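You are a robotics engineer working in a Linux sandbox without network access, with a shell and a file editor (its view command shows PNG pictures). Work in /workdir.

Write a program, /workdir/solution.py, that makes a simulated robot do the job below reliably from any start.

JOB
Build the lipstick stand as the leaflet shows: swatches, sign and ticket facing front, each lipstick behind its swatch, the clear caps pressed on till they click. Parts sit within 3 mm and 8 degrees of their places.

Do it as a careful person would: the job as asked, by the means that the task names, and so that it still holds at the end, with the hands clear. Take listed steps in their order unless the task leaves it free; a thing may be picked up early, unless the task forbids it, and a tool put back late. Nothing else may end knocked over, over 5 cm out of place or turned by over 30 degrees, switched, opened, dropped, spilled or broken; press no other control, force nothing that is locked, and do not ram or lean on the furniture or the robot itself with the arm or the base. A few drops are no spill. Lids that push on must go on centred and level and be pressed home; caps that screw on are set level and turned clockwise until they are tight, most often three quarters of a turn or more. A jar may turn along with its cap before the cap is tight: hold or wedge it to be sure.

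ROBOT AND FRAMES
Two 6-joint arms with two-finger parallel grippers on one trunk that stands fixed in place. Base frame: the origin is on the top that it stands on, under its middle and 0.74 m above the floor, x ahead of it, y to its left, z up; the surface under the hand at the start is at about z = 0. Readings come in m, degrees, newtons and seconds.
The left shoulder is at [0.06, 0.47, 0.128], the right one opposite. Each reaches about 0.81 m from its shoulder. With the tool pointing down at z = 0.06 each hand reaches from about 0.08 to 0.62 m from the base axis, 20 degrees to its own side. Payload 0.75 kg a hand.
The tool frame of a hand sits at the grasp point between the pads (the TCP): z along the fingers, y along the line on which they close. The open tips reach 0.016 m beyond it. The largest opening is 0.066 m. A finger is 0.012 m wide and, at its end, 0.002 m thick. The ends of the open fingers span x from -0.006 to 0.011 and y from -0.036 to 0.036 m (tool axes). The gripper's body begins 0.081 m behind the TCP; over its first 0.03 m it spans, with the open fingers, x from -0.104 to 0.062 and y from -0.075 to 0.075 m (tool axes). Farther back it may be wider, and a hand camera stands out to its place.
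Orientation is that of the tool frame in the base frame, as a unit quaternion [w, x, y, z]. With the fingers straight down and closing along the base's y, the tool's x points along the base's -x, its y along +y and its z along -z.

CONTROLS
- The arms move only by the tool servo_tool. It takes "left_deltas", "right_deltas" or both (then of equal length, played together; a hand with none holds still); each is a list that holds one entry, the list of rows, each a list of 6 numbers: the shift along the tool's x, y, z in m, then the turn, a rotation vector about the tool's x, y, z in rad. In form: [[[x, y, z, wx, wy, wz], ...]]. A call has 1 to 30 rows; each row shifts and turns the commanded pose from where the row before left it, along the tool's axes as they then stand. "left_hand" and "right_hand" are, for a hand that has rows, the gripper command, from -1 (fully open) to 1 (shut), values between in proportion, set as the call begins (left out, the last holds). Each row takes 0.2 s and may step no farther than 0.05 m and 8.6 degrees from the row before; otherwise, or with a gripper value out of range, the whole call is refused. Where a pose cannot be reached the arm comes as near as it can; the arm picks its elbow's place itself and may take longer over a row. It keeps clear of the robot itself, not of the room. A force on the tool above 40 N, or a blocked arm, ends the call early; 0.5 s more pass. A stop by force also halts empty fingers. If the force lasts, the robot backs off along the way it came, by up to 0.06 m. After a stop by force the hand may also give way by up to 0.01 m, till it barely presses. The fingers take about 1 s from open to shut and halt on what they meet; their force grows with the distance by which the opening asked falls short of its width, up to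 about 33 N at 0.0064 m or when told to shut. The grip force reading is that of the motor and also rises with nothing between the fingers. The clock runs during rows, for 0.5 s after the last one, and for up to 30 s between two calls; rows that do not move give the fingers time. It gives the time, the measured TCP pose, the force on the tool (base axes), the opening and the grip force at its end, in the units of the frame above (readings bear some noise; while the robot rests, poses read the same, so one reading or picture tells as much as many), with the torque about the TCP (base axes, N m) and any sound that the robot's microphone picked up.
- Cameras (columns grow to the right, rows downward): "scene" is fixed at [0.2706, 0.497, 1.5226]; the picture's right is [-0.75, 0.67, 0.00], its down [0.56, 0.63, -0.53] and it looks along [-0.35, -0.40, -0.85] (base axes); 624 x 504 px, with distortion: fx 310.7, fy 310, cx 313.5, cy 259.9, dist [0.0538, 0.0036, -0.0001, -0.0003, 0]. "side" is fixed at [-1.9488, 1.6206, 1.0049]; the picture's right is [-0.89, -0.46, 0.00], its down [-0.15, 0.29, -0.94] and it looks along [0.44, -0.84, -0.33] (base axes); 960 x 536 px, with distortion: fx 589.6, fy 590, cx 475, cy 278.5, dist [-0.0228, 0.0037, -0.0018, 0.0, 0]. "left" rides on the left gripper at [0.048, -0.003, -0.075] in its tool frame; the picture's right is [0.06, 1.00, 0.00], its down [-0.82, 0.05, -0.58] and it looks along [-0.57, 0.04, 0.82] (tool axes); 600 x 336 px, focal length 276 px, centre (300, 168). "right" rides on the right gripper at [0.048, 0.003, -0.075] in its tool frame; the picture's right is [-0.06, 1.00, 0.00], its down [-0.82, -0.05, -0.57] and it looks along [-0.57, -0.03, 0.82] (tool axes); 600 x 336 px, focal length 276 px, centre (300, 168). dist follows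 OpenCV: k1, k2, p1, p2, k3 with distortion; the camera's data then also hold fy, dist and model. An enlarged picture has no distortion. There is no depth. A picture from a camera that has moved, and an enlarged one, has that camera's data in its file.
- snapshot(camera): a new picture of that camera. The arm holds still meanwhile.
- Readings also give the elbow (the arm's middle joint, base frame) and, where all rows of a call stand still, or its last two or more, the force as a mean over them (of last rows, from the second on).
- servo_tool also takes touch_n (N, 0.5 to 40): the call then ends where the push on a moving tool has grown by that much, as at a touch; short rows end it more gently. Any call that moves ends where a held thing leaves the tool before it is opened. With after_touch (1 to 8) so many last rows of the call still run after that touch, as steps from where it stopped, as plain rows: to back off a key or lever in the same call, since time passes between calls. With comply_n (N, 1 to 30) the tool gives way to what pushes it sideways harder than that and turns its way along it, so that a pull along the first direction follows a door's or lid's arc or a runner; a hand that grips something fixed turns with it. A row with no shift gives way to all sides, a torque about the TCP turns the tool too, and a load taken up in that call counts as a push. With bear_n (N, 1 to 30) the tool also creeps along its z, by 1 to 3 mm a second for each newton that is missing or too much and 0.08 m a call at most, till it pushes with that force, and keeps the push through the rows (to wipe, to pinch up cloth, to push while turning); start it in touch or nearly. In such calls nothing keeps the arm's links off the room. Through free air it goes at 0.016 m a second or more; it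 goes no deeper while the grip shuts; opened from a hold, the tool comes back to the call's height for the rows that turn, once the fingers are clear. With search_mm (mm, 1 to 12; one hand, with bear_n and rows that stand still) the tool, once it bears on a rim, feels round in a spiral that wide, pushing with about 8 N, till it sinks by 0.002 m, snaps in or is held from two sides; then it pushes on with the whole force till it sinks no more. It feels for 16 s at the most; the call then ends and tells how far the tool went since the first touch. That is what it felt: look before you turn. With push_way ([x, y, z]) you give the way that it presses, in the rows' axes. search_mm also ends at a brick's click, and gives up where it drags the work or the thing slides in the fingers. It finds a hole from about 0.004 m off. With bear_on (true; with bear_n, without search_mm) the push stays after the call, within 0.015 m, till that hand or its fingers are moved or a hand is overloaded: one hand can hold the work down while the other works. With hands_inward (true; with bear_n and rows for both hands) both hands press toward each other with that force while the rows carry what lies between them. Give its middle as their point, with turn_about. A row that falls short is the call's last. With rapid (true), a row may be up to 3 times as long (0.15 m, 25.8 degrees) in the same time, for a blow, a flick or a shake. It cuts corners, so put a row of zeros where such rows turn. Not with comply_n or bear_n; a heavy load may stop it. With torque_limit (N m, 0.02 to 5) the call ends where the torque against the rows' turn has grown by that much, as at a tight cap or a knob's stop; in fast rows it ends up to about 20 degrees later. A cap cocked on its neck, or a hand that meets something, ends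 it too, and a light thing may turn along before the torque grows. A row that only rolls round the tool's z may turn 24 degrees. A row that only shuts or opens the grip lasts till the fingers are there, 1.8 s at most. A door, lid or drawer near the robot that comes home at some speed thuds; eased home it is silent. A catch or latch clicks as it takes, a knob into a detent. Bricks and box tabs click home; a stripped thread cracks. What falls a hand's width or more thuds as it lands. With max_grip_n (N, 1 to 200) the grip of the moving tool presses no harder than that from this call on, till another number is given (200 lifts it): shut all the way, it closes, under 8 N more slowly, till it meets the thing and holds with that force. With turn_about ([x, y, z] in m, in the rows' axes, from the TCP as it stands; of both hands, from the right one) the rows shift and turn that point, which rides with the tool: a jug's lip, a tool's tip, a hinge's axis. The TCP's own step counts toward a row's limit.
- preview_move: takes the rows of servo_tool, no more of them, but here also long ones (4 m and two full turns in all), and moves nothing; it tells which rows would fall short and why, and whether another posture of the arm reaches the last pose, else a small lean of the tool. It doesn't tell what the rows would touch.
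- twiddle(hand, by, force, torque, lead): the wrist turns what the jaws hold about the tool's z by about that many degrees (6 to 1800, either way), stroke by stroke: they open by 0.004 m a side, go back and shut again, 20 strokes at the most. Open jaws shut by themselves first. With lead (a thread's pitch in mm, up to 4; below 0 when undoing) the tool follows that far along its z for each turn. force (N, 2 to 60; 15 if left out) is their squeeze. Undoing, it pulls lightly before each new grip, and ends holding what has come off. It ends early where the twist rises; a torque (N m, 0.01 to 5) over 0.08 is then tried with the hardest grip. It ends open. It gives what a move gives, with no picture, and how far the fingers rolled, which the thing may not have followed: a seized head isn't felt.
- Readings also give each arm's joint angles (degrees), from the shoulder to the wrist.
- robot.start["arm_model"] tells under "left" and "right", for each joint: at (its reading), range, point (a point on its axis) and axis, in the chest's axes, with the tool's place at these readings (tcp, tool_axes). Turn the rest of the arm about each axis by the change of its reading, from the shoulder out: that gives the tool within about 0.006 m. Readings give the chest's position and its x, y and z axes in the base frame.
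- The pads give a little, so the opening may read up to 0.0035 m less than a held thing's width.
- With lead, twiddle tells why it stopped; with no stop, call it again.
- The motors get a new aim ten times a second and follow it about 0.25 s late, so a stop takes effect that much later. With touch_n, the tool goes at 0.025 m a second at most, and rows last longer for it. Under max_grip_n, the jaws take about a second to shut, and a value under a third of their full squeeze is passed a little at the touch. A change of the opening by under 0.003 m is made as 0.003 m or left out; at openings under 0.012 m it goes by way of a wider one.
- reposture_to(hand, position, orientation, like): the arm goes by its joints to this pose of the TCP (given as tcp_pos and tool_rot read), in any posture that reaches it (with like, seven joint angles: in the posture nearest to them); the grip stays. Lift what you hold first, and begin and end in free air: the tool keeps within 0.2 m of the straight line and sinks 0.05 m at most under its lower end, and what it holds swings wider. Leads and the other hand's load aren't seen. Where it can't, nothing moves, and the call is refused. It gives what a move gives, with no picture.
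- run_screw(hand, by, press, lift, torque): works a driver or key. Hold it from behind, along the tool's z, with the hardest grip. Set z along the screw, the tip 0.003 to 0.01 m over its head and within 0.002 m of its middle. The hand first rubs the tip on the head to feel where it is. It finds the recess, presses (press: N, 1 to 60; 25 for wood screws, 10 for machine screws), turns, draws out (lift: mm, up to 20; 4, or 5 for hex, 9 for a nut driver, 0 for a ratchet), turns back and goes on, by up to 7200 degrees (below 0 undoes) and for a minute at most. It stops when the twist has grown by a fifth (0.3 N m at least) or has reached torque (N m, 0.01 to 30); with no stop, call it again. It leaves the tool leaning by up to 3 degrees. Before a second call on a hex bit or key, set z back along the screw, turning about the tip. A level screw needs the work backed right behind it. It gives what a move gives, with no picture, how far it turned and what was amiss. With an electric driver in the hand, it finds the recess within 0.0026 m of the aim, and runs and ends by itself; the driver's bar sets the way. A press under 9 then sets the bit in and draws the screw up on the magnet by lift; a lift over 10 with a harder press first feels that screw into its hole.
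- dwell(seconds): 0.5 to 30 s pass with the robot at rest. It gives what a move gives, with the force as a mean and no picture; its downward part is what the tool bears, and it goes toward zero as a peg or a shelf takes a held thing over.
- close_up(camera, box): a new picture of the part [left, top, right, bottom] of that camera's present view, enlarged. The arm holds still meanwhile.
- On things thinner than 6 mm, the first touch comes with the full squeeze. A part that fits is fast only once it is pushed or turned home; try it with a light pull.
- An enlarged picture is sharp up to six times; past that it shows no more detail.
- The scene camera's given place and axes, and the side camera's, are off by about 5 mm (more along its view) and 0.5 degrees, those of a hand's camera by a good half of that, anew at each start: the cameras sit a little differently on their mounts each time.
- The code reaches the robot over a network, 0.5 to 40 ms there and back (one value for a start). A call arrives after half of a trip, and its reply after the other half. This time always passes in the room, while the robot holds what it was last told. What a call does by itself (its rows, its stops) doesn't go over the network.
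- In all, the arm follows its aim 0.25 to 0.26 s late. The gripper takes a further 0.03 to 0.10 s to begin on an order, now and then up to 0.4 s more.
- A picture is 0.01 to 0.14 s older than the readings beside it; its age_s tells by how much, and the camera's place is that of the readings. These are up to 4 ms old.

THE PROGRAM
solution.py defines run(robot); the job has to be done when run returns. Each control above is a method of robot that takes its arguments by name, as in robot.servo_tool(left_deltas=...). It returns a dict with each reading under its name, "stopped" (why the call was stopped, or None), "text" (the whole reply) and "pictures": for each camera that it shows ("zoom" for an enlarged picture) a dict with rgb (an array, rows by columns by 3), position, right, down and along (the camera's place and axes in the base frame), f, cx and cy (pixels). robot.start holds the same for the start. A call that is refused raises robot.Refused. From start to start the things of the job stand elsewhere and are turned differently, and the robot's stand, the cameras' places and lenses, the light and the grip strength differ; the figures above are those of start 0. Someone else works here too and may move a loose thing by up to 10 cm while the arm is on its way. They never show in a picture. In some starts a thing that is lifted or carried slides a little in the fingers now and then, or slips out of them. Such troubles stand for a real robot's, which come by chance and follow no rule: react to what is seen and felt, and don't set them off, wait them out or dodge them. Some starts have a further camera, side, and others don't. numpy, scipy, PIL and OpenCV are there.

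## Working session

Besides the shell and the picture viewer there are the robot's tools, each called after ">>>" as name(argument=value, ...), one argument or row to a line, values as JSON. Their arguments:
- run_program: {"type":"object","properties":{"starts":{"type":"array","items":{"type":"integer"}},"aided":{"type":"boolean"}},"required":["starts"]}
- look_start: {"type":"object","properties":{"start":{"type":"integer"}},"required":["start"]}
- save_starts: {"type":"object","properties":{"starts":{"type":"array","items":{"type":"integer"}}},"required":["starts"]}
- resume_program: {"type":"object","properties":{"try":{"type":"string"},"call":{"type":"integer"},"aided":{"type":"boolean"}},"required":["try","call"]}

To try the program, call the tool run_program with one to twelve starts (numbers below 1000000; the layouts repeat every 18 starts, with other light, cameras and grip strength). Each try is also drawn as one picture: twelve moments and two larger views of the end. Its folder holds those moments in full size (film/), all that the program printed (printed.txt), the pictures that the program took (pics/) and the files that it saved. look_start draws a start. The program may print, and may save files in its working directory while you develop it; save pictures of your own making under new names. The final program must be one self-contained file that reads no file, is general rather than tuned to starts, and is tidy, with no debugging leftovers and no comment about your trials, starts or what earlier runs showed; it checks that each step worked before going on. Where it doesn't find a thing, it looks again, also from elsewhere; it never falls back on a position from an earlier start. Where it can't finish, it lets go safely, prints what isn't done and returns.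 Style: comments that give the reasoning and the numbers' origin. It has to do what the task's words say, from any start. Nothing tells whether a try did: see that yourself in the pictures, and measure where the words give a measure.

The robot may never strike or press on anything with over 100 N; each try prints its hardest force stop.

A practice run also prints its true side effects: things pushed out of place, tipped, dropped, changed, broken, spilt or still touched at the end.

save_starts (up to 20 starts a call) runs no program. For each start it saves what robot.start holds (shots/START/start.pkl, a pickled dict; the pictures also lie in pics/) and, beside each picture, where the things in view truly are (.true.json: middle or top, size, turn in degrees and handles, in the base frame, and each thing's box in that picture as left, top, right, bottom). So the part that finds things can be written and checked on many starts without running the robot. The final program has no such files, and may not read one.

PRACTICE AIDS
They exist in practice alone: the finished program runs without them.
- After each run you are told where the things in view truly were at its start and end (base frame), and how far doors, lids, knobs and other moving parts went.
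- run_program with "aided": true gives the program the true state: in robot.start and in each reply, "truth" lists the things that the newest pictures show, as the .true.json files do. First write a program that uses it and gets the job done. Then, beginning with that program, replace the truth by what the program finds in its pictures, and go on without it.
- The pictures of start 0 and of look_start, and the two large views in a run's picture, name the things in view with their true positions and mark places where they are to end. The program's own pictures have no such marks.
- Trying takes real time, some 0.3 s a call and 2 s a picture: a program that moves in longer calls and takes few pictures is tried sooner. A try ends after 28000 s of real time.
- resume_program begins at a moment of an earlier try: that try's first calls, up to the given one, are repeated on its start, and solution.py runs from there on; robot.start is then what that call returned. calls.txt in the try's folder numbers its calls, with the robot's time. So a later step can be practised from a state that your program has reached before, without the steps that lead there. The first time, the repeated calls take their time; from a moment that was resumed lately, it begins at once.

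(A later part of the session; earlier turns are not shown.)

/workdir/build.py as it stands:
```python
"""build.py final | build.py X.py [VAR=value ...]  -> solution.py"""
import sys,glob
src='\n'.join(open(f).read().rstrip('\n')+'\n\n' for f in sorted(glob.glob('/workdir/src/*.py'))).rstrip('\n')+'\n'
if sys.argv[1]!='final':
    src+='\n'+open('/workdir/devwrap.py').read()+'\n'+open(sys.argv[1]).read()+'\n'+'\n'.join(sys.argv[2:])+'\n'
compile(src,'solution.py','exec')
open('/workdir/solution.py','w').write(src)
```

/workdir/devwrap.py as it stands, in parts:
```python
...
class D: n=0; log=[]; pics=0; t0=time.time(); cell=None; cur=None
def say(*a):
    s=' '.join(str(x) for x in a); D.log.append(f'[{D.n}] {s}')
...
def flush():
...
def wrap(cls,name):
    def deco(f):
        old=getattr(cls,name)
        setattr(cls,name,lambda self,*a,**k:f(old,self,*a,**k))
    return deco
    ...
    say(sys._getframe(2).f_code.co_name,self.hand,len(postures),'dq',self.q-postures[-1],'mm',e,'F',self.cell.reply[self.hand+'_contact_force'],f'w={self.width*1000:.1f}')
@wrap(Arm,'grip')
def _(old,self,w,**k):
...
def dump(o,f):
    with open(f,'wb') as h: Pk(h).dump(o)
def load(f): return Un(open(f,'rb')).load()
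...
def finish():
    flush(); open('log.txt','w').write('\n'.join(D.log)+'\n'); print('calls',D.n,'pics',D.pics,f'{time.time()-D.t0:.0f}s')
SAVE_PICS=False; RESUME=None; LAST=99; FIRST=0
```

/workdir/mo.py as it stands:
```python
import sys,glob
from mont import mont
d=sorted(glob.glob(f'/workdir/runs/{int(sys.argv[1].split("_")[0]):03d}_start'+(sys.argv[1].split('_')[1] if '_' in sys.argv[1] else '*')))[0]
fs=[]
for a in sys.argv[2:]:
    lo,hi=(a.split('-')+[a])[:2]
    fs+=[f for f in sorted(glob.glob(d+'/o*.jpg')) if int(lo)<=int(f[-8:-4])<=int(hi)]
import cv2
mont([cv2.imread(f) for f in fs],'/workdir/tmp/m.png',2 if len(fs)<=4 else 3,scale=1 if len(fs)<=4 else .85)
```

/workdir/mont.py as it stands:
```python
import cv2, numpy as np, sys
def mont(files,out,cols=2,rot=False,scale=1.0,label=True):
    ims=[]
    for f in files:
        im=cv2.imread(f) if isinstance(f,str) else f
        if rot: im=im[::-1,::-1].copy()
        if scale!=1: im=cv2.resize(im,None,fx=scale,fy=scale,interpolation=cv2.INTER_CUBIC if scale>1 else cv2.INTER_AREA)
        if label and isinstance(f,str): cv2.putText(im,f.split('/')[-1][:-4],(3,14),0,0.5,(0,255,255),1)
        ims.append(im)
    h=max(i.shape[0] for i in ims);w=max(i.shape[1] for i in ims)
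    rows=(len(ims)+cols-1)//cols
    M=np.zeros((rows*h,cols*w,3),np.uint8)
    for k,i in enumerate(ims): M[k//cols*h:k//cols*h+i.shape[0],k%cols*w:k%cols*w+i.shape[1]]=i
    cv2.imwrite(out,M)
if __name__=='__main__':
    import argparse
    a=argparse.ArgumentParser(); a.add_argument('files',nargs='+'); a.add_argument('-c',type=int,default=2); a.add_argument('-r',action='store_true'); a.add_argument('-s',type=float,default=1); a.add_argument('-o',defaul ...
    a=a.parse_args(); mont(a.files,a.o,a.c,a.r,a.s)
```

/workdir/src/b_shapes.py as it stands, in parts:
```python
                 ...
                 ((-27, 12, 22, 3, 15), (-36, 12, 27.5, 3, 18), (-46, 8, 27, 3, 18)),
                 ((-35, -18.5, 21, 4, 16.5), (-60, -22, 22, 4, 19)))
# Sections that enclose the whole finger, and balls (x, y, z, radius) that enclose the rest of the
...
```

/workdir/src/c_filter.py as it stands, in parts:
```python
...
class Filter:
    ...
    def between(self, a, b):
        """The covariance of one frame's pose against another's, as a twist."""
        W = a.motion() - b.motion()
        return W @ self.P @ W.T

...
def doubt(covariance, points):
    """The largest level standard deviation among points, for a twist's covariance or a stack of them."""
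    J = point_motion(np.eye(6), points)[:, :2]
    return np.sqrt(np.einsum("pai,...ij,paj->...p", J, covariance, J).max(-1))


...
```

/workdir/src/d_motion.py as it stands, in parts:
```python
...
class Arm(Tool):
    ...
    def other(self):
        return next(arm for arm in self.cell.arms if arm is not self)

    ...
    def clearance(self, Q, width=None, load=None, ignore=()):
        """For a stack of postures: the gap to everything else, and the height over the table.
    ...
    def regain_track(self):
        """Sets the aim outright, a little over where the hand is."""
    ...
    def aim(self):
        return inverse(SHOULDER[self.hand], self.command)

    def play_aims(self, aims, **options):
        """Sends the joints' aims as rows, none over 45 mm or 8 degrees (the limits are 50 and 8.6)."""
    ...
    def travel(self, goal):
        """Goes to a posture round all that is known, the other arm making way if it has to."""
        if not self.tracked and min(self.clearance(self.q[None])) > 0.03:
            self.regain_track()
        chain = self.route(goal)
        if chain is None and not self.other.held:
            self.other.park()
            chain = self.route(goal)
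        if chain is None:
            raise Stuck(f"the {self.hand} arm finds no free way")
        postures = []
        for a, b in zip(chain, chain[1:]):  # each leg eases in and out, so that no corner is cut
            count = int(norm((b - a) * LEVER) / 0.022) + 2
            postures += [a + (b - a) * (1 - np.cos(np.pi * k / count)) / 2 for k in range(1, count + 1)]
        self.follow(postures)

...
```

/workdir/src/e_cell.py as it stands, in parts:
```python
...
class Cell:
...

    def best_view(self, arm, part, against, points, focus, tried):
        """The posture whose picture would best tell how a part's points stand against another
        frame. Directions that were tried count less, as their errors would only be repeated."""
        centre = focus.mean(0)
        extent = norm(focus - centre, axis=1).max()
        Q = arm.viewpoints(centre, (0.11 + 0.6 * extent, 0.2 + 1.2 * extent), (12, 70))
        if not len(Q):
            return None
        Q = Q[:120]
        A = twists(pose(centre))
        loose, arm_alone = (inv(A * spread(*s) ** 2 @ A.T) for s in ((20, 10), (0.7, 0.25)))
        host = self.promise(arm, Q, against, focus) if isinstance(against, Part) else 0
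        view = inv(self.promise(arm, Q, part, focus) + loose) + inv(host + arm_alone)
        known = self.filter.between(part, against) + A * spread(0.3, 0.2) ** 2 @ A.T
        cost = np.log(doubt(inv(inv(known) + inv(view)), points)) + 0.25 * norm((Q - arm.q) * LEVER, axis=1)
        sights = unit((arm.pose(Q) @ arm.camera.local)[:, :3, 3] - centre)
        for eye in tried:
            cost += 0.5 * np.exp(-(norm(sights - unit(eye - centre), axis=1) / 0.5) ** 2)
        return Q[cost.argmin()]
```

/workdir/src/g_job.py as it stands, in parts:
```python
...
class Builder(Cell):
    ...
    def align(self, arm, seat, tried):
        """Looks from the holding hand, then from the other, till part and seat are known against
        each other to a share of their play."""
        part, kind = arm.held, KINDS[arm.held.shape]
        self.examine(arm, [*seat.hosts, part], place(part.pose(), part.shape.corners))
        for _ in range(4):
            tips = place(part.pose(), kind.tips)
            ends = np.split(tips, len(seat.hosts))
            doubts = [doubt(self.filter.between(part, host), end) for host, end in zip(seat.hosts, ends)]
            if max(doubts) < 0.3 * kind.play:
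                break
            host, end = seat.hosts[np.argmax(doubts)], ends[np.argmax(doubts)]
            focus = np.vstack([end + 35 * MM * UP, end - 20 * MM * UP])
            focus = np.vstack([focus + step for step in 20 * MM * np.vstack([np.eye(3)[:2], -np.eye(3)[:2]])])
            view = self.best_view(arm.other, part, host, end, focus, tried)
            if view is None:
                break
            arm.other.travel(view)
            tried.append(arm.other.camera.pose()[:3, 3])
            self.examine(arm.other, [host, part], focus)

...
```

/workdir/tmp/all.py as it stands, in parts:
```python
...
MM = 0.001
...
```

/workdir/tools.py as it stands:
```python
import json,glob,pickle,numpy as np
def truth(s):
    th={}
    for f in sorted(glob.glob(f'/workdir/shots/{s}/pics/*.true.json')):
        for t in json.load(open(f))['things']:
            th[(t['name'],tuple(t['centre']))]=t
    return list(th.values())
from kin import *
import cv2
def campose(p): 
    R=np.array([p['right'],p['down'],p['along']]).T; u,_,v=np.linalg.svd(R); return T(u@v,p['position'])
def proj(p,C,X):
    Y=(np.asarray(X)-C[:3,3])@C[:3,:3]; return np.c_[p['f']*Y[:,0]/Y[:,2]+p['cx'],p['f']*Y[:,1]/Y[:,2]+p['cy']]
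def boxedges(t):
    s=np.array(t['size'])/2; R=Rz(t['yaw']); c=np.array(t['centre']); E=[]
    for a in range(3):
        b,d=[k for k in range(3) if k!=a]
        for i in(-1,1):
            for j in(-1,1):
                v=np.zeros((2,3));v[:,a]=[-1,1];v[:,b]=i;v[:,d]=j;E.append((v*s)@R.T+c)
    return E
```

View /workdir/tmp/m.png

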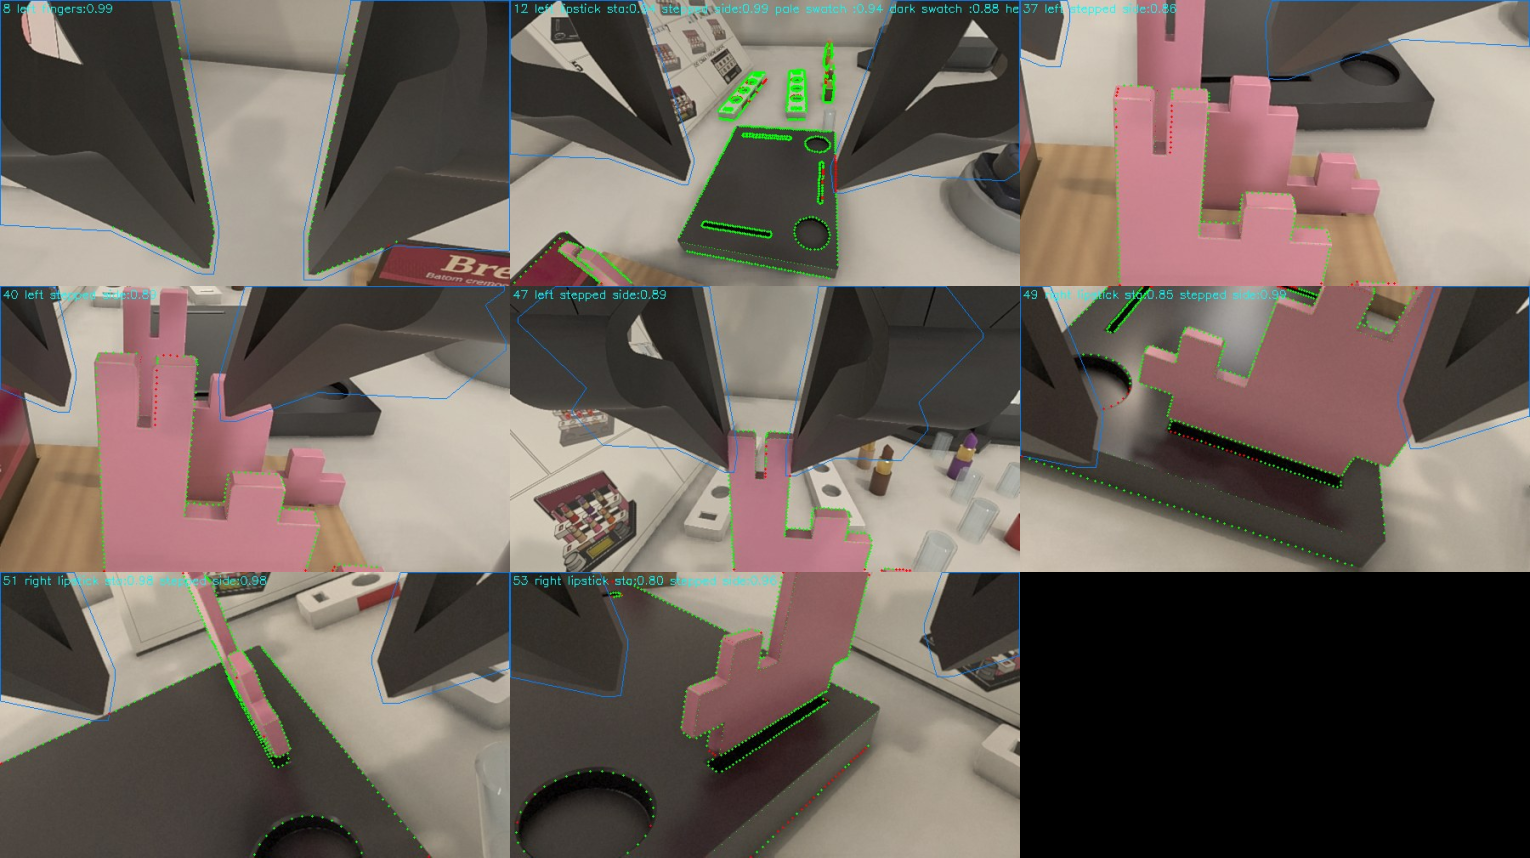

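```bash
cd /workdir && python - <<'EOF'
p='src/e_cell.py';s=open(p).read()
s=s.replace('''    def best_view(self, arm, part, against, points, focus, tried):
        """The posture whose picture would best tell how a part's points stand against another
        frame. Directions that were tried count less, as their errors would only be repeated."""''','''    def best_views(self, arm, part, against, points, focus, tried):
        """The postures whose pictures would best tell how a part's points stand against another
        frame. Directions that were tried count less, as their errors would only be repeated."""''')
s=s.replace('''        if not len(Q):
            return None
        Q = Q[:120]
''','''        Q = Q[:120]
        if not len(Q):
            return Q
''').replace("return Q[cost.argmin()]","return Q[np.argsort(cost)]")
open(p,'w').write(s)
p='src/d_motion.py';s=open(p).read()
s=s.replace('''        postures = []
        for a, b in zip(chain, chain[1:]):  # each leg eases in and out, so that no corner is cut
''','''        self.follow_chain(chain)

    def travel_to_any(self, goals):
        """Goes to the first of those postures that has a free way; False if none of the first few has."""
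        chain = next((chain for chain in map(self.route, goals[:6]) if chain is not None), None)
        if chain is not None:
            self.follow_chain(chain)
        return chain is not None

    def follow_chain(self, chain):
        postures = []
        for a, b in zip(chain, chain[1:]):  # each leg eases in and out, so that no corner is cut
''')
open(p,'w').write(s)
p='src/g_job.py';s=open(p).read()
s=s.replace('''            view = self.best_view(arm.other, part, host, end, focus, tried)
            if view is None:
                break
            arm.other.travel(view)
''','''            if not arm.other.travel_to_any(self.best_views(arm.other, part, host, end, focus, tried)):
                break
''').replace("if max(doubts) < 0.3 * kind.play:","if max(doubts) < 0.1 * MM + 0.25 * kind.play:")
open(p,'w').write(s)
p='src/b_shapes.py';s=open(p).read()
s=s.replace("((-35, -18.5, 21, 4, 16.5), (-60, -22, 22, 4, 19)))","((-35, -18.5, 21, 4, 16.5), (-52, -22, 22, 4, 40), (-62, -22, 22, 4, 40)))")
open(p,'w').write(s)
p='devwrap.py';s=open(p).read()
s=s.replace('''@wrap(Arm,'grip')''','''D.lags=[]
@wrap(Arm,'learn_lag')
def _(old,self,moved):
    D.lags.append((self.hand,self.aim(),self.q,self.side,moved,self.held is not None,D.n)); old(self,moved)
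@wrap(Cell,'best_views')
def _(old,self,arm,part,host,pts,*a):
    t=time.time(); Q=old(self,arm,part,host,pts,*a); say('best_views',len(Q),f'doubt {doubt(self.filter.between(part,host),pts)*1000:.2f} t={time.time()-t:.1f}'); return Q
@wrap(Arm,'route')
def _(old,self,goal):
    t=time.time(); r=old(self,goal)
    if r is None or time.time()-t>1.5: say('route',self.hand,r is not None,f't={time.time()-t:.1f}',np.array(self.clearance(np.array([self.q,goal])))[:,:].ravel()*1000)
    return r
@wrap(Arm,'grip')''')
s=s.replace("flush(); open('log.txt'","flush(); pickle.dump(D.lags,open('lags.pkl','wb')); open('log.txt'")
open(p,'w').write(s)
EOF
python build.py x1.py LAST=4
```

```text
(no output)
```

>>> run_program(
  starts=[0],
  aided=true,
)

```text
start 0: the program ran to its end; ended at 247 s after 108 calls; force stops 0; side effects: none; picture: runs/012_start0/film.png
truly, at the start (base frame, m): lipstick stand plinth middle [0.27, 0.021, 0.011], turned -85.0 degrees; stepped side panel middle [0.291, 0.26, 0.066], turned -90.0 degrees; stepped side panel middle [0.291, 0.2, 0.066], turned -90.0 degrees; pale swatch bar middle [0.289, -0.251, 0.008], turned -79.0 degrees; dark swatch bar middle [0.406, -0.226, 0.008], turned -92.0 degrees; header sign middle [0.403, 0.28, 0.047], turned -90.0 degrees; white swab cup middle [0.087, 0.207, 0.021], turned -65.0 degrees; grey swab cup middle [0.174, 0.249, 0.021], turned -62.0 degrees; beige lipstick middle [0.222, -0.291, 0.034], turned -93.0 degrees; pink lipstick middle [0.127, -0.089, 0.034], turned -63.0 degrees; orange lipstick middle [0.239, -0.43, 0.034], turned -120.0 degrees; red lipstick middle [0.1, -0.174, 0.034], turned -66.0 degrees; purple lipstick middle [0.097, -0.287, 0.034], turned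 -126.0 degrees; brown lipstick middle [0.218, -0.234, 0.034], turned -88.0 degrees; lipstick stand leaflet middle [0.551, -0.194, 0.133], turned -92.0 degrees
truly, at the end (base frame, m): lipstick stand plinth middle [0.27, 0.021, 0.011], turned -85.0 degrees; stepped side panel middle [0.302, -0.061, 0.07], turned -85.0 degrees; stepped side panel middle [0.29, 0.2, 0.066], turned -90.0 degrees; pale swatch bar middle [0.289, -0.251, 0.008], turned -79.0 degrees; dark swatch bar middle [0.406, -0.226, 0.008], turned -92.0 degrees; header sign middle [0.403, 0.28, 0.047], turned -90.0 degrees; price ticket middle [0.286, 0.34, 0.028], turned -90.0 degrees; white swab cup middle [0.087, 0.207, 0.021], turned -65.0 degrees; grey swab cup middle [0.174, 0.249, 0.021], turned -62.0 degrees; beige lipstick middle [0.222, -0.291, 0.034], turned -93.0 degrees; pink lipstick middle [0.127, -0.089, 0.034], turned -63.0 degrees; orange lipstick middle [0.239, -0.43, 0.034], turned -120.0 degrees; red lipstick middle [0.1, -0.174, 0.034], turned -66.0 degrees; purple lipstick middle [0.097, -0.287, 0.034], turned -126.0 degrees; brown lipstick middle [0.218, -0.234, 0.034], turned -88.0 degrees; lipstick cap middle [0.207, -0.125, 0.022], turned -90.0 degrees
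[35] STEP 0 stepped side panel1
[99] done [0.87 1.44 0.22]
[99] STEP 1 stepped side panel0
[108] STOP stopped in row 5 (left hand): the held thing left the tool; the commanded pose is now the measured one
^^^^^^^^^^^^^^^^^^^^^^^^^^
  File "solution.py", line 946, in slide
    self.follow([self.joints_for(start @ nudge(step * k / count)) for k in range(1, count + 1)], free)
    ~~~~~~~~~~~^^^^^^^^^^^^^^^^^^^^^^^^^^^^^^^^^^^^^^^^^^^^^^^^^^^^^^^^^^^^^^^^^^^^^^^^^^^^^^^^^^^^^^^
  File "solution.py", line 1350, in <lambda>
    setattr(cls,name,lambda self,*a,**k:f(old,self,*a,**k))
                                        ~^^^^^^^^^^^^^^^^^
  File "solution.py", line 1385, in _
    old(self,postures,*a,**k)
    ~~~^^^^^^^^^^^^^^^^^^^^^^
  File "solution.py", line 891, in follow
    self.play_aims(aims[1:])
    ~~~~~~~~~~~~~~^^^^^^^^^^
  File "solution.py", line 881, in play_aims
    raise Stuck(f"the {self.hand} arm was stopped: {reply['stopped']}")
<run_path>.Stuck: the left arm was stopped: stopped in row 5 (left hand): the held thing left the tool; the commanded pose is now the measured one

calls 108 pics 27 415s
```

```bash
cd /workdir && sed -n '/STEP 0/,$p' runs/012_start0/log.txt | cut -c1-170; python mo.py 12 47-108
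```

```text
[35] STEP 0 stepped side panel1
[35] choose stepped side panel1 left toolz [ 0.5   0.   -0.87] toolx [-0.87  0.   -0.5 ] w=26 spin 0 t=0.2
[36] grip left 44.0 -> 43.7 0.0
[37] follow_chain left 15 dq [-0.    0.53 -0.21  0.33  0.21 -0.29] mm [ 0.72  0.57 -2.24] F [0.7, 0.3, 3.8] w=43.7
[38]   track left f=601 stepped side panel1 True 0.79 n=151 z=2.3 [-1.13 -0.72  0.35 -0.37  0.08  0.31]
[39] slide left 5 dq [ 0.2  -0.25  0.02 -0.07  0.21  0.47] mm [-0.25  0.87  1.35] F [0.7, -0.4, 3.8] w=43.7
[40] slide left 3 dq [ 0.09  0.21 -0.08 -0.24  0.08  0.09] mm [ 0.41 -0.31 -0.44] F [0.4, 0.6, 4.5] w=43.7
[41]   track left f=434 stepped side panel1 True 0.88 n=154 z=2.4 [-0.63 -0.01  0.92 -0.03 -0.    0.02]
[42] slide left 1 dq [-0.06  0.05  0.05  0.01 -0.23  0.02] mm [ 0.35 -0.23 -0.53] F [0.1, 0.5, 2.0] w=43.7
[43] grip left 0.0 -> 24.8 32.9
[44] slide left 5 dq [ 0.14  0.25 -0.14 -0.07  0.09  0.42] mm [ 0.9   0.22 -0.6 ] F [1.8, -0.6, -5.7] w=24.8
[44] route left True t=3.4 [44.49 19.99 37.24 41.94]
[46] follow_chain left 38 dq [ 0.17  0.4  -0.11 -0.12  0.29 -0.03] mm [ 0.96  0.77 -3.76] F [0.7, 0.7, 1.8] w=24.8
[47] slide left 1 dq [-0.06  0.16 -0.39 -0.18  0.31  0.37] mm [-0.82 -1.06  0.67] F [5.2, -7.3, 1.9] w=24.8
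[48]   track left f=276 lipstick stand plinth False 0.00 n=0 z=0.0 [ 0.  0.  0. -0.  0.  0.]
[48]   track left f=276 stepped side panel1 True 0.95 n=133 z=1.1 [-1.31 -0.81  0.6  -0.78  0.84 -0.01]
[48] best_views 59 doubt 1.44 t=0.5
[49] follow_chain right 30 dq [-0.23  0.19  0.47  0.47 -0.29 -0.43] mm [-0.36 -1.54 -3.78] F [0.5, 0.7, 3.3] w=65.7
[50]   track right f=525 lipstick stand plinth True 0.91 n=247 z=0.9 [ 0.31  0.49  0.14 -0.02  0.01 -0.03]
[50]   track right f=525 stepped side panel1 True 0.98 n=180 z=2.2 [-0.44  0.43 -0.03  0.36 -0.47 -0.04]
[50] best_views 65 doubt 0.41 t=0.6
[51] follow_chain right 24 dq [ 0.09  0.09 -0.28 -0.24  0.22 -0.02] mm [0.33 0.69 1.18] F [-0.3, -6.3, -1.7] w=65.7
[52]   track right f=533 lipstick stand plinth True 0.74 n=144 z=1.5 [ 0.13 -0.75 -0.13  0.02 -0.04  0.1 ]
[52]   track right f=533 stepped side panel1 True 0.97 n=192 z=1.2 [-0.11  0.1  -0.13  0.04 -0.26 -0.03]
[52] best_views 61 doubt 0.28 t=0.6
[53] follow_chain right 23 dq [ 0.09  0.15  0.17 -0.03 -0.17 -0.07] mm [-0.64  0.19 -2.08] F [-0.9, -10.0, -2.1] w=65.7
[54]   track right f=544 lipstick stand plinth True 0.93 n=108 z=1.6 [-0.95  0.08  0.02  0.06  0.16  0.05]
[54]   track right f=544 stepped side panel1 True 0.97 n=152 z=1.6 [ 0.49  0.3  -0.11  0.09 -0.11 -0.11]
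[54] best_views 67 doubt 0.22 t=0.6
[54] route right False t=2.9 [ 22.48  34.42 110.39 116.29]
[54] route right True t=9.8 [ 22.48  44.87 110.39  87.01]
[57] follow_chain right 65 dq [-0.08  0.52 -0.34 -0.69  0.1   0.37] mm [ 1.68 -1.76 -3.95] F [9.0, 4.3, -1.1] w=65.7
[58]   track right f=460 lipstick stand plinth True 0.69 n=323 z=1.1 [ 0.41  0.23 -0.36 -0.08  0.05 -0.05]
[58]   track right f=460 stepped side panel1 True 0.96 n=207 z=1.4 [-0.14  0.15 -0.05  0.06 -0.09  0.07]
[59] slide left 1 dq [-0.06  0.05  0.04  0.13  0.05  0.04] mm [-0.41  0.11 -0.93] F [5.5, -7.5, 0.8] w=24.8
[60] settle left 1 dq [ 0.02  0.09  0.01 -0.16 -0.62 -0.02] mm [ 1.08 -1.64  0.06] F [3.7, -5.0, -0.5] w=24.8
[61] settle left 1 dq [ 0.12  0.03 -0.01 -0.26 -0.17  0.14] mm [ 0.87 -0.24  0.18] F [-1.7, 2.9, -4.1] w=24.8
[62] settle left 1 dq [ 0.09  0.    0.07  0.15 -0.26  0.06] mm [ 1.59  0.26 -0.23] F [2.4, -2.4, -2.2] w=24.8
[63] settle left 1 dq [-0.08  0.09 -0.2   0.08  0.19 -0.16] mm [-0.51 -0.42  0.1 ] F [-2.1, 4.0, -5.2] w=24.8
[64] slide left 1 dq [-0.05 -0.03  0.52 -0.24 -0.5   0.39] mm [-1.04 -0.23 -2.3 ] F [6.6, -10.4, 1.7] w=24.8
[65] settle left 1 dq [-0.04 -0.04  0.2   0.08 -0.24 -0.29] mm [-0.11 -0.03 -0.67] F [-5.7, 9.7, -3.1] w=24.8
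[66] settle left 1 dq [ 0.01  0.07 -0.45 -0.04  0.53 -0.28] mm [-0.21 -0.1   1.55] F [-5.5, 8.7, -2.0] w=24.8
[67] settle left 1 dq [-0.03  0.03  0.02  0.01  0.06  0.03] mm [-0.4   0.06 -0.54] F [5.8, -9.4, 0.9] w=24.8
[68] settle left 1 dq [-0.03  0.03  0.03  0.    0.04  0.03] mm [-0.4   0.06 -0.63] F [3.7, -4.8, 0.1] w=24.8
[69] settle left 1 dq [ 0.04  0.02 -0.    0.07 -0.39 -0.04] mm [ 1.3  -0.65  0.35] F [2.0, -3.6, -1.6] w=24.8
[70] slide left 3 dq [ 0.29 -0.07 -0.35 -0.26 -0.34 -0.73] mm [ 3.46 -0.83  3.83] F [5.2, -5.5, 8.6] w=25.1
[70] seat error stepped side panel1 5.23 14.22 0.8
[71] slide left 2 dq [ 0.1   0.13  0.15  0.13 -0.24  0.93] mm [ 1.41  0.5  -2.13] F [-0.4, 2.0, -3.4] w=25.1
[72]   track left f=329 lipstick stand plinth False 0.00 n=0 z=0.0 [-0. -0. -0. -0. -0. -0.]
[72]   track left f=329 stepped side panel1 True 0.90 n=134 z=1.4 [-1.62 -0.78  0.32 -0.43  1.12  0.15]
[72] best_views 63 doubt 1.01 t=0.6
[72] route right True t=6.3 [42.16 28.04 83.7  84.57]
[74] follow_chain right 46 dq [-0.08 -0.72  0.16  0.95  0.15 -0.77] mm [-1.42 -1.32  3.05] F [-1.3, -3.2, 0.7] w=65.7
[75]   track right f=480 lipstick stand plinth True 0.82 n=235 z=1.0 [ 0.15 -0.19 -0.07 -0.    0.03 -0.01]
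[75]   track right f=480 stepped side panel1 True 0.97 n=164 z=1.0 [-0.22  0.15 -0.27  0.1  -0.15 -0.02]
[75] best_views 51 doubt 0.39 t=0.5
[76] follow_chain right 20 dq [ 0.36 -0.05  0.02 -0.16 -0.01  0.8 ] mm [-2.13  0.96  0.5 ] F [-1.0, 0.8, 3.1] w=65.7
[77]   track right f=586 lipstick stand plinth True 0.73 n=161 z=1.1 [ 0.44  0.48 -0.04  0.11 -0.09 -0.02]
[77]   track right f=586 stepped side panel1 True 0.98 n=168 z=1.0 [-0.22  0.   -0.19  0.01 -0.05 -0.02]
[77] best_views 49 doubt 0.32 t=0.5
[79] follow_chain right 47 dq [-0.01  0.29  0.21 -0.23 -0.52 -0.1 ] mm [ 0.62 -1.13 -3.68] F [-1.4, 0.0, 2.6] w=65.7
[80]   track right f=681 lipstick stand plinth True 0.78 n=236 z=0.5 [-0.05  0.42  0.13  0.03  0.01 -0.02]
[80]   track right f=681 stepped side panel1 True 0.99 n=151 z=2.5 [ 0.23 -0.2  -0.21  0.05  0.02  0.05]
[80] best_views 66 doubt 0.25 t=0.5
[81] follow_chain right 25 dq [-0.25 -0.11  0.01 -0.33  0.28  0.13] mm [ 1.14 -3.03  0.4 ] F [-9.3, -5.6, -2.3] w=65.7
[82]   track right f=554 lipstick stand plinth True 0.68 n=249 z=1.1 [ 0.5   0.01 -0.57 -0.01 -0.05  0.02]
[82]   track right f=554 stepped side panel1 True 0.99 n=224 z=1.4 [ 0.11  0.01  0.09  0.   -0.21  0.02]
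[83] slide left 1 dq [ 0.04  0.54  0.1   0.16 -0.08  0.16] mm [ 0.76  0.36 -6.24] F [9.0, -12.9, 0.2] w=25.1
[84] settle left 1 dq [-0.06  0.41 -0.01 -0.05  0.08  0.18] mm [-0.71 -0.37 -4.27] F [2.9, -4.7, -3.0] w=25.1
[85] settle left 1 dq [-0.04  0.23 -0.1  -0.05 -0.05 -0.07] mm [-0.11 -0.76 -1.58] F [3.0, -5.2, -3.3] w=25.1
[86] settle left 1 dq [-0.03  0.08  0.01  0.33  0.17 -0.16] mm [ 0.1   0.76 -1.38] F [4.1, -7.5, -1.9] w=25.1
[87] settle left 1 dq [-0.07  0.04  0.08  0.44  0.09 -0.56] mm [ 0.01  0.75 -1.38] F [4.2, -5.9, -3.2] w=24.8
[88] settle left 1 dq [-0.04  0.12 -0.03 -0.19 -0.15  0.07] mm [-0.42 -0.97 -0.68] F [1.5, -4.2, -3.0] w=24.8
[89] slide left 1 dq [ 0.05 -0.09 -0.08  0.05 -0.04  0.19] mm [ 0.77 -0.01  1.51] F [8.4, -12.3, 0.1] w=24.8
[90] settle left 1 dq [ 0.07 -0.09  0.26 -0.28 -0.2   0.23] mm [-0.14  0.25 -0.35] F [-0.4, -0.2, -1.1] w=24.8
[91] settle left 1 dq [ 0.05 -0.08  0.04 -0.23  0.22  0.03] mm [-0.63  0.56  0.37] F [-3.1, 5.8, -2.6] w=24.8
[92] settle left 1 dq [ 0.03 -0.13 -0.53 -0.08  0.13  0.05] mm [ 0.79 -1.22  4.75] F [-4.3, 6.7, -1.5] w=24.8
[93] settle left 1 dq [-0.02 -0.17  0.41  0.07 -0.59  0.07] mm [ 0.39 -0.08 -0.13] F [3.0, -5.1, 3.3] w=24.8
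[94] settle left 1 dq [-0.03 -0.08 -0.31  0.21  0.42 -0.45] mm [-0.09  0.26  2.12] F [-5.2, 8.9, -3.8] w=24.8
[95] slide left 4 dq [-0.04 -0.28  0.34  0.13 -0.35 -0.19] mm [-0.01  0.33  1.03] F [0.3, -1.3, 1.6] w=24.8
[95] seat error stepped side panel1 0.56 11.07 0.3
[96] slide left 6 dq [ 0.01 -0.59  0.23  0.01 -0.19 -0.07] mm [0.07 0.47 4.77] F [0.4, -0.8, 3.0] w=24.8
[97] grip left 36.0 -> 36.0 0.1
[98] slide left 8 dq [ 0.22  0.27 -0.49 -0.14  0.12  0.13] mm [ 2.4  -0.49  0.61] F [6.7, -10.1, 0.2] w=36.0
[99]   track left f=495 lipstick stand plinth False 0.00 n=0 z=0.0 [ 0.  0.  0.  0. -0. -0.]
[99]   track left f=495 stepped side panel1 True 0.92 n=138 z=2.5 [-0.72  0.1  -2.24 -0.06  0.5  -0.42]
[99] seat error stepped side panel1 0.87 1.44 0.2
[99] done [0.87 1.44 0.22]
[99] STEP 1 stepped side panel0
[99] choose stepped side panel0 left toolz [ 0.  0. -1.] toolx [-1.  0.  0.] w=26 spin 0 t=0.1
[100] grip left 44.0 -> 44.0 0.0
[101] follow_chain left 13 dq [-0.06 -0.59  0.18  0.01 -0.54 -0.01] mm [ 0.05 -0.6   3.03] F [6.1, -7.4, 0.4] w=44.0
[102]   track left f=865 stepped side panel0 True 0.94 n=222 z=1.6 [ 0.68  0.22 -0.15  0.09 -0.1   0.06]
[103] slide left 6 dq [ 0.01 -0.3   0.16  0.02 -0.2   0.05] mm [-0.    0.26  1.2 ] F [0.2, -1.3, 3.8] w=44.0
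[104] slide left 3 dq [ 0.09 -0.37  0.36  0.02 -0.35  0.04] mm [0.04 0.87 0.68] F [0.4, -0.9, 3.3] w=44.0
[105]   track left f=597 stepped side panel0 True 0.94 n=220 z=2.0 [ 0.59  0.5  -0.21  0.04 -0.03  0.03]
[106] slide left 1 dq [ 0.01  0.08 -0.05  0.04  0.22 -0.02] mm [-0.23  0.51 -0.28] F [-4.8, 5.8, -0.8] w=44.0
[107] grip left 0.0 -> 24.8 32.8
[108] STOP stopped in row 5 (left hand): the held thing left the tool; the commanded pose is now the measured one
```

View /workdir/tmp/m.png

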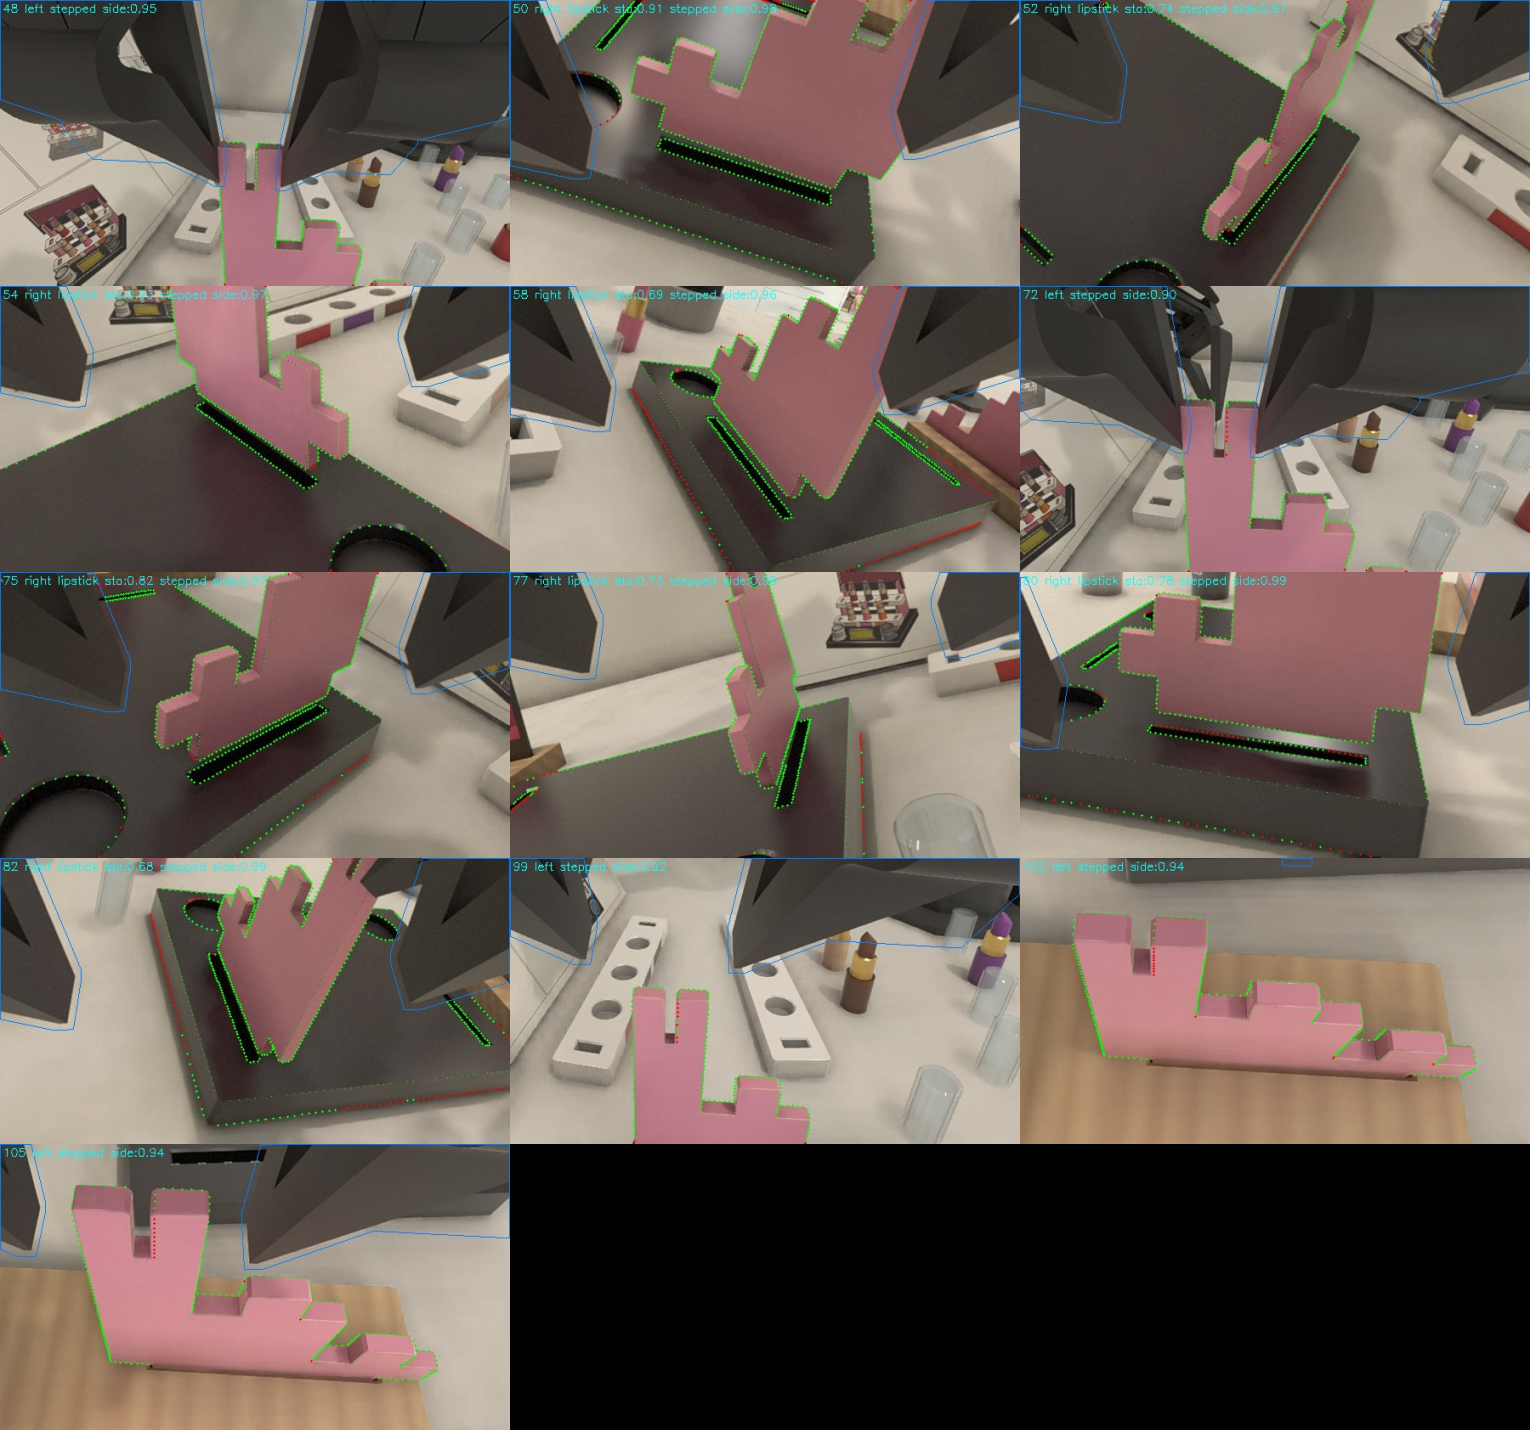

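```bash
cd /workdir && cat > dev.py <<'EOF'
import sys,glob,json
__name__='<run_path>'
exec('\n'.join(open(f).read() for f in sorted(glob.glob('/workdir/src/*.py')))+open('/workdir/devwrap.py').read())
from tools import truth,q2R
from mont import mont
EOF
cat > a1.py <<'EOF'
from dev import *
L=[l for l in pickle.load(open('runs/012_start0/lags.pkl','rb')) if l[0]=='left']
last=None
for h,aim,q,side,moved,held,n in L:
    if last is not None: print(n,int(held),' | '.join(f'{aim[j]-last[0][j]:6.2f} {q[j]-last[1][j]:6.2f} {"+" if side[j]>0 else "-"}{aim[j]-q[j]:5.2f}' for j in range(6)))
    last=aim,q
print(q)
EOF
python a1.py
```

```text
11 0 -59.53 -59.31 --0.09 |  11.30  10.82 +-0.09 |   7.15   7.04 +-0.20 |   2.36   2.39 +-0.03 | -33.60 -33.46 --0.14 |  22.50  22.66 + 0.03
14 0 -10.47 -10.31 --0.25 |  56.69  56.58 + 0.02 | -83.11 -81.96 --1.35 |   5.06   4.83 + 0.20 |  50.74  50.14 + 0.45 | -87.29 -87.10 --0.17
17 0  34.67  34.41 + 0.02 | -12.70 -10.75 --1.93 |  35.41  34.46 +-0.39 | -35.62 -35.30 --0.12 | -26.18 -25.89 - 0.16 | 207.07 206.84 + 0.06
20 0  35.65  35.45 + 0.22 | -55.69 -56.65 --0.97 |  40.75  40.29 + 0.06 |  27.94  27.80 + 0.02 |   8.88   8.90 + 0.13 | -136.68 -136.59 --0.02
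37 0 -12.51 -12.18 --0.11 |  11.33  10.69 +-0.33 |  14.49  14.30 + 0.24 | -31.11 -30.51 --0.58 | -30.75 -30.26 --0.36 |  88.64  88.11 + 0.51
39 0  -3.66  -3.46 --0.31 |   2.98   2.71 +-0.05 |   3.65   3.71 + 0.19 |  -1.64  -1.78 --0.44 |  -7.81  -7.64 --0.52 |   0.46   1.00 +-0.03
40 0  -1.68  -1.69 --0.30 |   1.93   2.25 +-0.36 |   1.20   1.10 + 0.28 |  -0.83  -1.03 --0.24 |  -3.43  -3.46 --0.50 |   0.00   0.08 +-0.11
42 0  -0.20  -0.32 --0.19 |   0.11   0.05 +-0.30 |   0.18   0.27 + 0.19 |   0.36   0.13 +-0.00 |  -0.43  -0.71 --0.22 |  -0.03  -0.04 --0.11
46 1 -35.29 -35.09 --0.39 |  38.33  38.70 +-0.67 | -60.90 -61.04 + 0.33 |  18.45  18.34 + 0.11 |   4.21   4.65 --0.66 | -53.27 -53.26 --0.12
47 1  -0.15  -0.24 --0.30 |  -1.10  -0.02 --1.76 |   1.91   1.52 + 0.71 |  -0.60  -0.37 --0.12 |  -2.17  -1.92 --0.91 |   0.93   1.00 +-0.19
59 1  -0.25  -0.28 --0.27 |  -0.04  -0.01 --1.78 |   0.51   0.73 + 0.49 |   0.94   0.80 + 0.02 |  -0.84  -0.96 --0.80 |  -0.77  -0.67 --0.29
60 1   0.36   0.08 + 0.01 |  -0.02   0.04 --1.84 |  -1.06  -0.02 --0.55 |  -0.38  -0.29 --0.07 |   0.00  -0.66 --0.13 |   0.00  -0.06 --0.23
61 1   0.00   0.11 +-0.09 |  -0.03  -0.06 --1.82 |  -0.00  -0.02 --0.54 |   0.36  -0.10 + 0.40 |   0.44   0.46 +-0.16 |  -0.00   0.16 --0.38
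62 1  -0.34  -0.03 --0.41 |  -0.01  -0.03 --1.80 |   0.00   0.07 --0.61 |   0.10   0.41 + 0.08 |   0.11  -0.09 + 0.04 |  -0.02  -0.07 --0.33
63 1  -0.03  -0.17 --0.27 |   0.00   0.08 --1.89 |  -0.01  -0.26 --0.35 |  -0.37  -0.07 --0.21 |   0.11   0.45 +-0.29 |  -0.00  -0.23 --0.10
64 1   0.37   0.03 + 0.07 |  -0.00  -0.01 --1.87 |   1.79   1.41 + 0.02 |  -0.16  -0.44 - 0.07 |  -1.38  -1.45 --0.22 |   0.43   0.80 +-0.47
65 1   0.02   0.01 + 0.08 |   1.19  -0.01 +-0.68 |  -1.07  -0.32 --0.73 |   0.39   0.32 + 0.14 |   0.65   0.27 + 0.16 |  -0.33  -0.68 --0.12
66 1   0.02   0.05 + 0.04 |   0.02   0.11 +-0.76 |  -0.09  -0.64 --0.17 |  -0.32  -0.11 --0.07 |   0.08   0.77 +-0.53 |   0.21   0.01 + 0.08
67 1   0.00  -0.04 + 0.08 |  -1.11  -0.04 --1.84 |   0.97   0.47 + 0.33 |   0.00   0.04 --0.11 |  -0.58  -0.47 --0.64 |   0.11   0.31 +-0.12
68 1  -0.00   0.00 + 0.08 |  -0.01   0.00 --1.85 |   0.00   0.01 + 0.31 |   0.00  -0.00 --0.11 |  -0.02  -0.02 --0.65 |  -0.00   0.01 +-0.12
69 1   0.01   0.06 + 0.02 |  -0.01  -0.01 --1.85 |  -0.81  -0.03 --0.46 |   0.00   0.06 --0.17 |   0.00  -0.43 --0.22 |  -0.00  -0.07 +-0.05
83 1  -0.32   0.05 --0.34 |  -0.52   0.01 --2.37 |   1.00   0.30 + 0.24 |  -0.27  -0.19 --0.25 |  -0.43  -0.10 --0.54 |   0.24   0.58 --0.40
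84 1  -0.02  -0.09 --0.27 |  -0.25  -0.12 --2.50 |  -0.83  -0.10 --0.49 |  -0.08  -0.21 --0.12 |   0.47   0.16 +-0.23 |  -0.08   0.02 --0.50
85 1   0.38   0.02 + 0.09 |  -0.15  -0.18 --2.47 |  -0.00  -0.09 --0.40 |   0.32   0.01 + 0.19 |  -0.45  -0.13 --0.56 |  -0.07  -0.25 --0.32
86 1   0.01   0.00 + 0.10 |  -0.08  -0.15 --2.39 |   0.79   0.11 + 0.28 |   0.00   0.38 +-0.18 |   0.43   0.22 +-0.35 |  -0.00  -0.08 --0.23
87 1   0.01  -0.04 + 0.15 |  -0.02  -0.04 --2.38 |   0.00   0.07 + 0.22 |  -0.28   0.11 --0.57 |  -0.46  -0.08 --0.72 |   0.19  -0.40 + 0.36
88 1   0.02   0.04 + 0.14 |  -0.01   0.08 --2.47 |  -0.79  -0.11 --0.47 |  -0.16  -0.63 --0.11 |  -0.03  -0.24 --0.51 |   0.24   0.63 +-0.03
89 1   0.01   0.09 + 0.07 |   0.00  -0.10 --2.38 |   1.47   0.62 + 0.38 |   0.25   0.11 + 0.03 |  -0.71  -0.65 --0.58 |   0.22   0.37 +-0.17
90 1  -0.38   0.02 --0.34 |   1.23  -0.00 +-1.15 |   0.04   0.35 + 0.07 |  -0.34  -0.33 - 0.03 |   0.00  -0.16 --0.41 |  -0.28   0.04 --0.50
91 1  -0.03  -0.02 --0.34 |   0.04   0.01 +-1.11 |  -0.86  -0.22 --0.57 |   0.39   0.05 + 0.36 |   0.41   0.42 +-0.43 |  -0.08  -0.21 --0.38
92 1  -0.02  -0.02 --0.34 |   0.03  -0.05 +-1.04 |  -0.01  -0.57 --0.02 |   0.08   0.15 + 0.29 |  -0.45  -0.08 --0.80 |   0.00   0.03 --0.41
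93 1  -0.01  -0.05 --0.30 |   0.04  -0.05 +-0.95 |   0.90   0.94 +-0.05 |   0.02   0.15 + 0.16 |  -0.04  -0.73 --0.12 |   0.00   0.02 --0.42
94 1   0.39  -0.01 + 0.10 |   0.06   0.10 +-0.99 |  -0.82  -0.72 --0.16 |  -0.34   0.13 --0.31 |   0.54   1.02 +-0.60 |  -0.00  -0.53 - 0.10
98 0   1.77   2.01 +-0.14 |  -8.42  -6.89 --2.52 |   5.72   4.78 + 0.79 |  -0.48  -1.06 + 0.26 |   2.21   2.05 +-0.45 |   1.46   1.83 +-0.26
101 0  10.48  10.30 + 0.04 | -18.67 -19.37 --1.82 |  20.23  20.63 + 0.38 |  16.23  16.29 + 0.20 |  25.55  24.94 + 0.15 |  10.88  10.80 +-0.18
103 0   0.04   0.08 +-0.00 |   2.90   1.46 +-0.38 |   6.05   6.17 + 0.26 |  -0.00   0.02 + 0.18 |  -7.51  -7.17 --0.19 |  -0.32  -0.02 --0.48
104 0   0.00   0.08 +-0.08 |   0.99   0.74 +-0.13 |   2.21   2.49 +-0.02 |  -0.00   0.00 + 0.17 |  -2.98  -3.23 - 0.06 |   0.00  -0.01 --0.47
106 0  -0.38  -0.09 --0.38 |   0.42   0.70 +-0.40 |  -0.54  -0.10 --0.45 |  -0.00   0.03 + 0.15 |  -0.46  -0.03 --0.37 |  -0.07  -0.10 --0.44
[-45.26   7.43 100.04   0.22  72.07  50.11]
```

```bash
cd /workdir && cat > x2.py <<'EOF'
def run(robot):
    D.robot=robot; c=Builder(robot); c.explored=True
    arm=c.arms[1]; arm.regain_track(); out=[]
    arm.travel(np.array([20,5,70,-12,95,10.]))
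    d=np.array([1,1,-1,1,-1,1.]); aim=arm.aim()
    def go(tag,step,n,zeros=0):
        nonlocal aim
        aims=[aim+d*step*(k+1) for k in range(n)]; aim=aims[-1]; aims+=[aim]*zeros
        t=time.time(); c0=c.reply['clock']; arm.play_aims(aims); out.append((tag,aim,arm.q,time.time()-t,c.reply['clock']-c0,c.reply['right_joint angles']))
    go('load',1,3)
    for k in range(24): go('1x.01',.01,1)
    for k in range(16): go('1x.03',.03,1)
    for k in range(12): go('1x.1',.1,1)
    for k in range(6): go('30x.003',.003,30)
    for k in range(10): go('10x.01',.01,10)
    for k in range(10): go('10x.03',.03,10)
    for k in range(10): go('1x.3',.3,1)
    pickle.dump(out,open('out.pkl','wb'))
    last=None
    for tag,a,q,t,cl,j in out:
        if last is not None: say(tag,q-last,a-q,f'{t:.2f} {cl:.1f}')
        last=q
    finish()
EOF
python build.py x2.py
```

```text
(no output)
```

>>> run_program(
  starts=[0],
  aided=true,
)

```text
start 0: the program ran to its end; ended at 141 s after 91 calls; force stops 0; side effects: none; picture: runs/013_start0/film.png
truly, at the start (base frame, m): lipstick stand plinth middle [0.27, 0.021, 0.011], turned -85.0 degrees; stepped side panel middle [0.291, 0.26, 0.066], turned -90.0 degrees; stepped side panel middle [0.291, 0.2, 0.066], turned -90.0 degrees; pale swatch bar middle [0.289, -0.251, 0.008], turned -79.0 degrees; dark swatch bar middle [0.406, -0.226, 0.008], turned -92.0 degrees; header sign middle [0.403, 0.28, 0.047], turned -90.0 degrees; white swab cup middle [0.087, 0.207, 0.021], turned -65.0 degrees; grey swab cup middle [0.174, 0.249, 0.021], turned -62.0 degrees; beige lipstick middle [0.222, -0.291, 0.034], turned -93.0 degrees; pink lipstick middle [0.127, -0.089, 0.034], turned -63.0 degrees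; orange lipstick middle [0.239, -0.43, 0.034], turned -120.0 degrees; red lipstick middle [0.1, -0.174, 0.034], turned -66.0 degrees; purple lipstick middle [0.097, -0.287, 0.034], turned -126.0 degrees; brown lipstick middle [0.218, -0.234, 0.034], turned -88.0 degrees; lipstick stand leaflet middle [0.551, -0.194, 0.133], turned -92.0 degrees
truly, at the end (base frame, m): lipstick stand plinth middle [0.27, 0.021, 0.011], turned -85.0 degrees; stepped side panel middle [0.291, 0.26, 0.066], turned -90.0 degrees; stepped side panel middle [0.291, 0.2, 0.066], turned -90.0 degrees; pale swatch bar middle [0.289, -0.251, 0.008], turned -79.0 degrees; dark swatch bar middle [0.406, -0.226, 0.008], turned -92.0 degrees; header sign middle [0.403, 0.28, 0.047], turned -90.0 degrees; white swab cup middle [0.087, 0.207, 0.021], turned -65.0 degrees; grey swab cup middle [0.174, 0.249, 0.021], turned -62.0 degrees; beige lipstick middle [0.222, -0.291, 0.034], turned -93.0 degrees; pink lipstick middle [0.127, -0.089, 0.034], turned -63.0 degrees; orange lipstick middle [0.239, -0.43, 0.034], turned -120.0 degrees; red lipstick middle [0.1, -0.174, 0.034], turned -66.0 degrees; purple lipstick middle [0.097, -0.287, 0.034], turned -126.0 degrees; brown lipstick middle [0.218, -0.234, 0.034], turned -88.0 degrees; lipstick stand leaflet middle [0.551, -0.194, 0.133], turned -92.0 degrees
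calls 91 pics 0 152s
```

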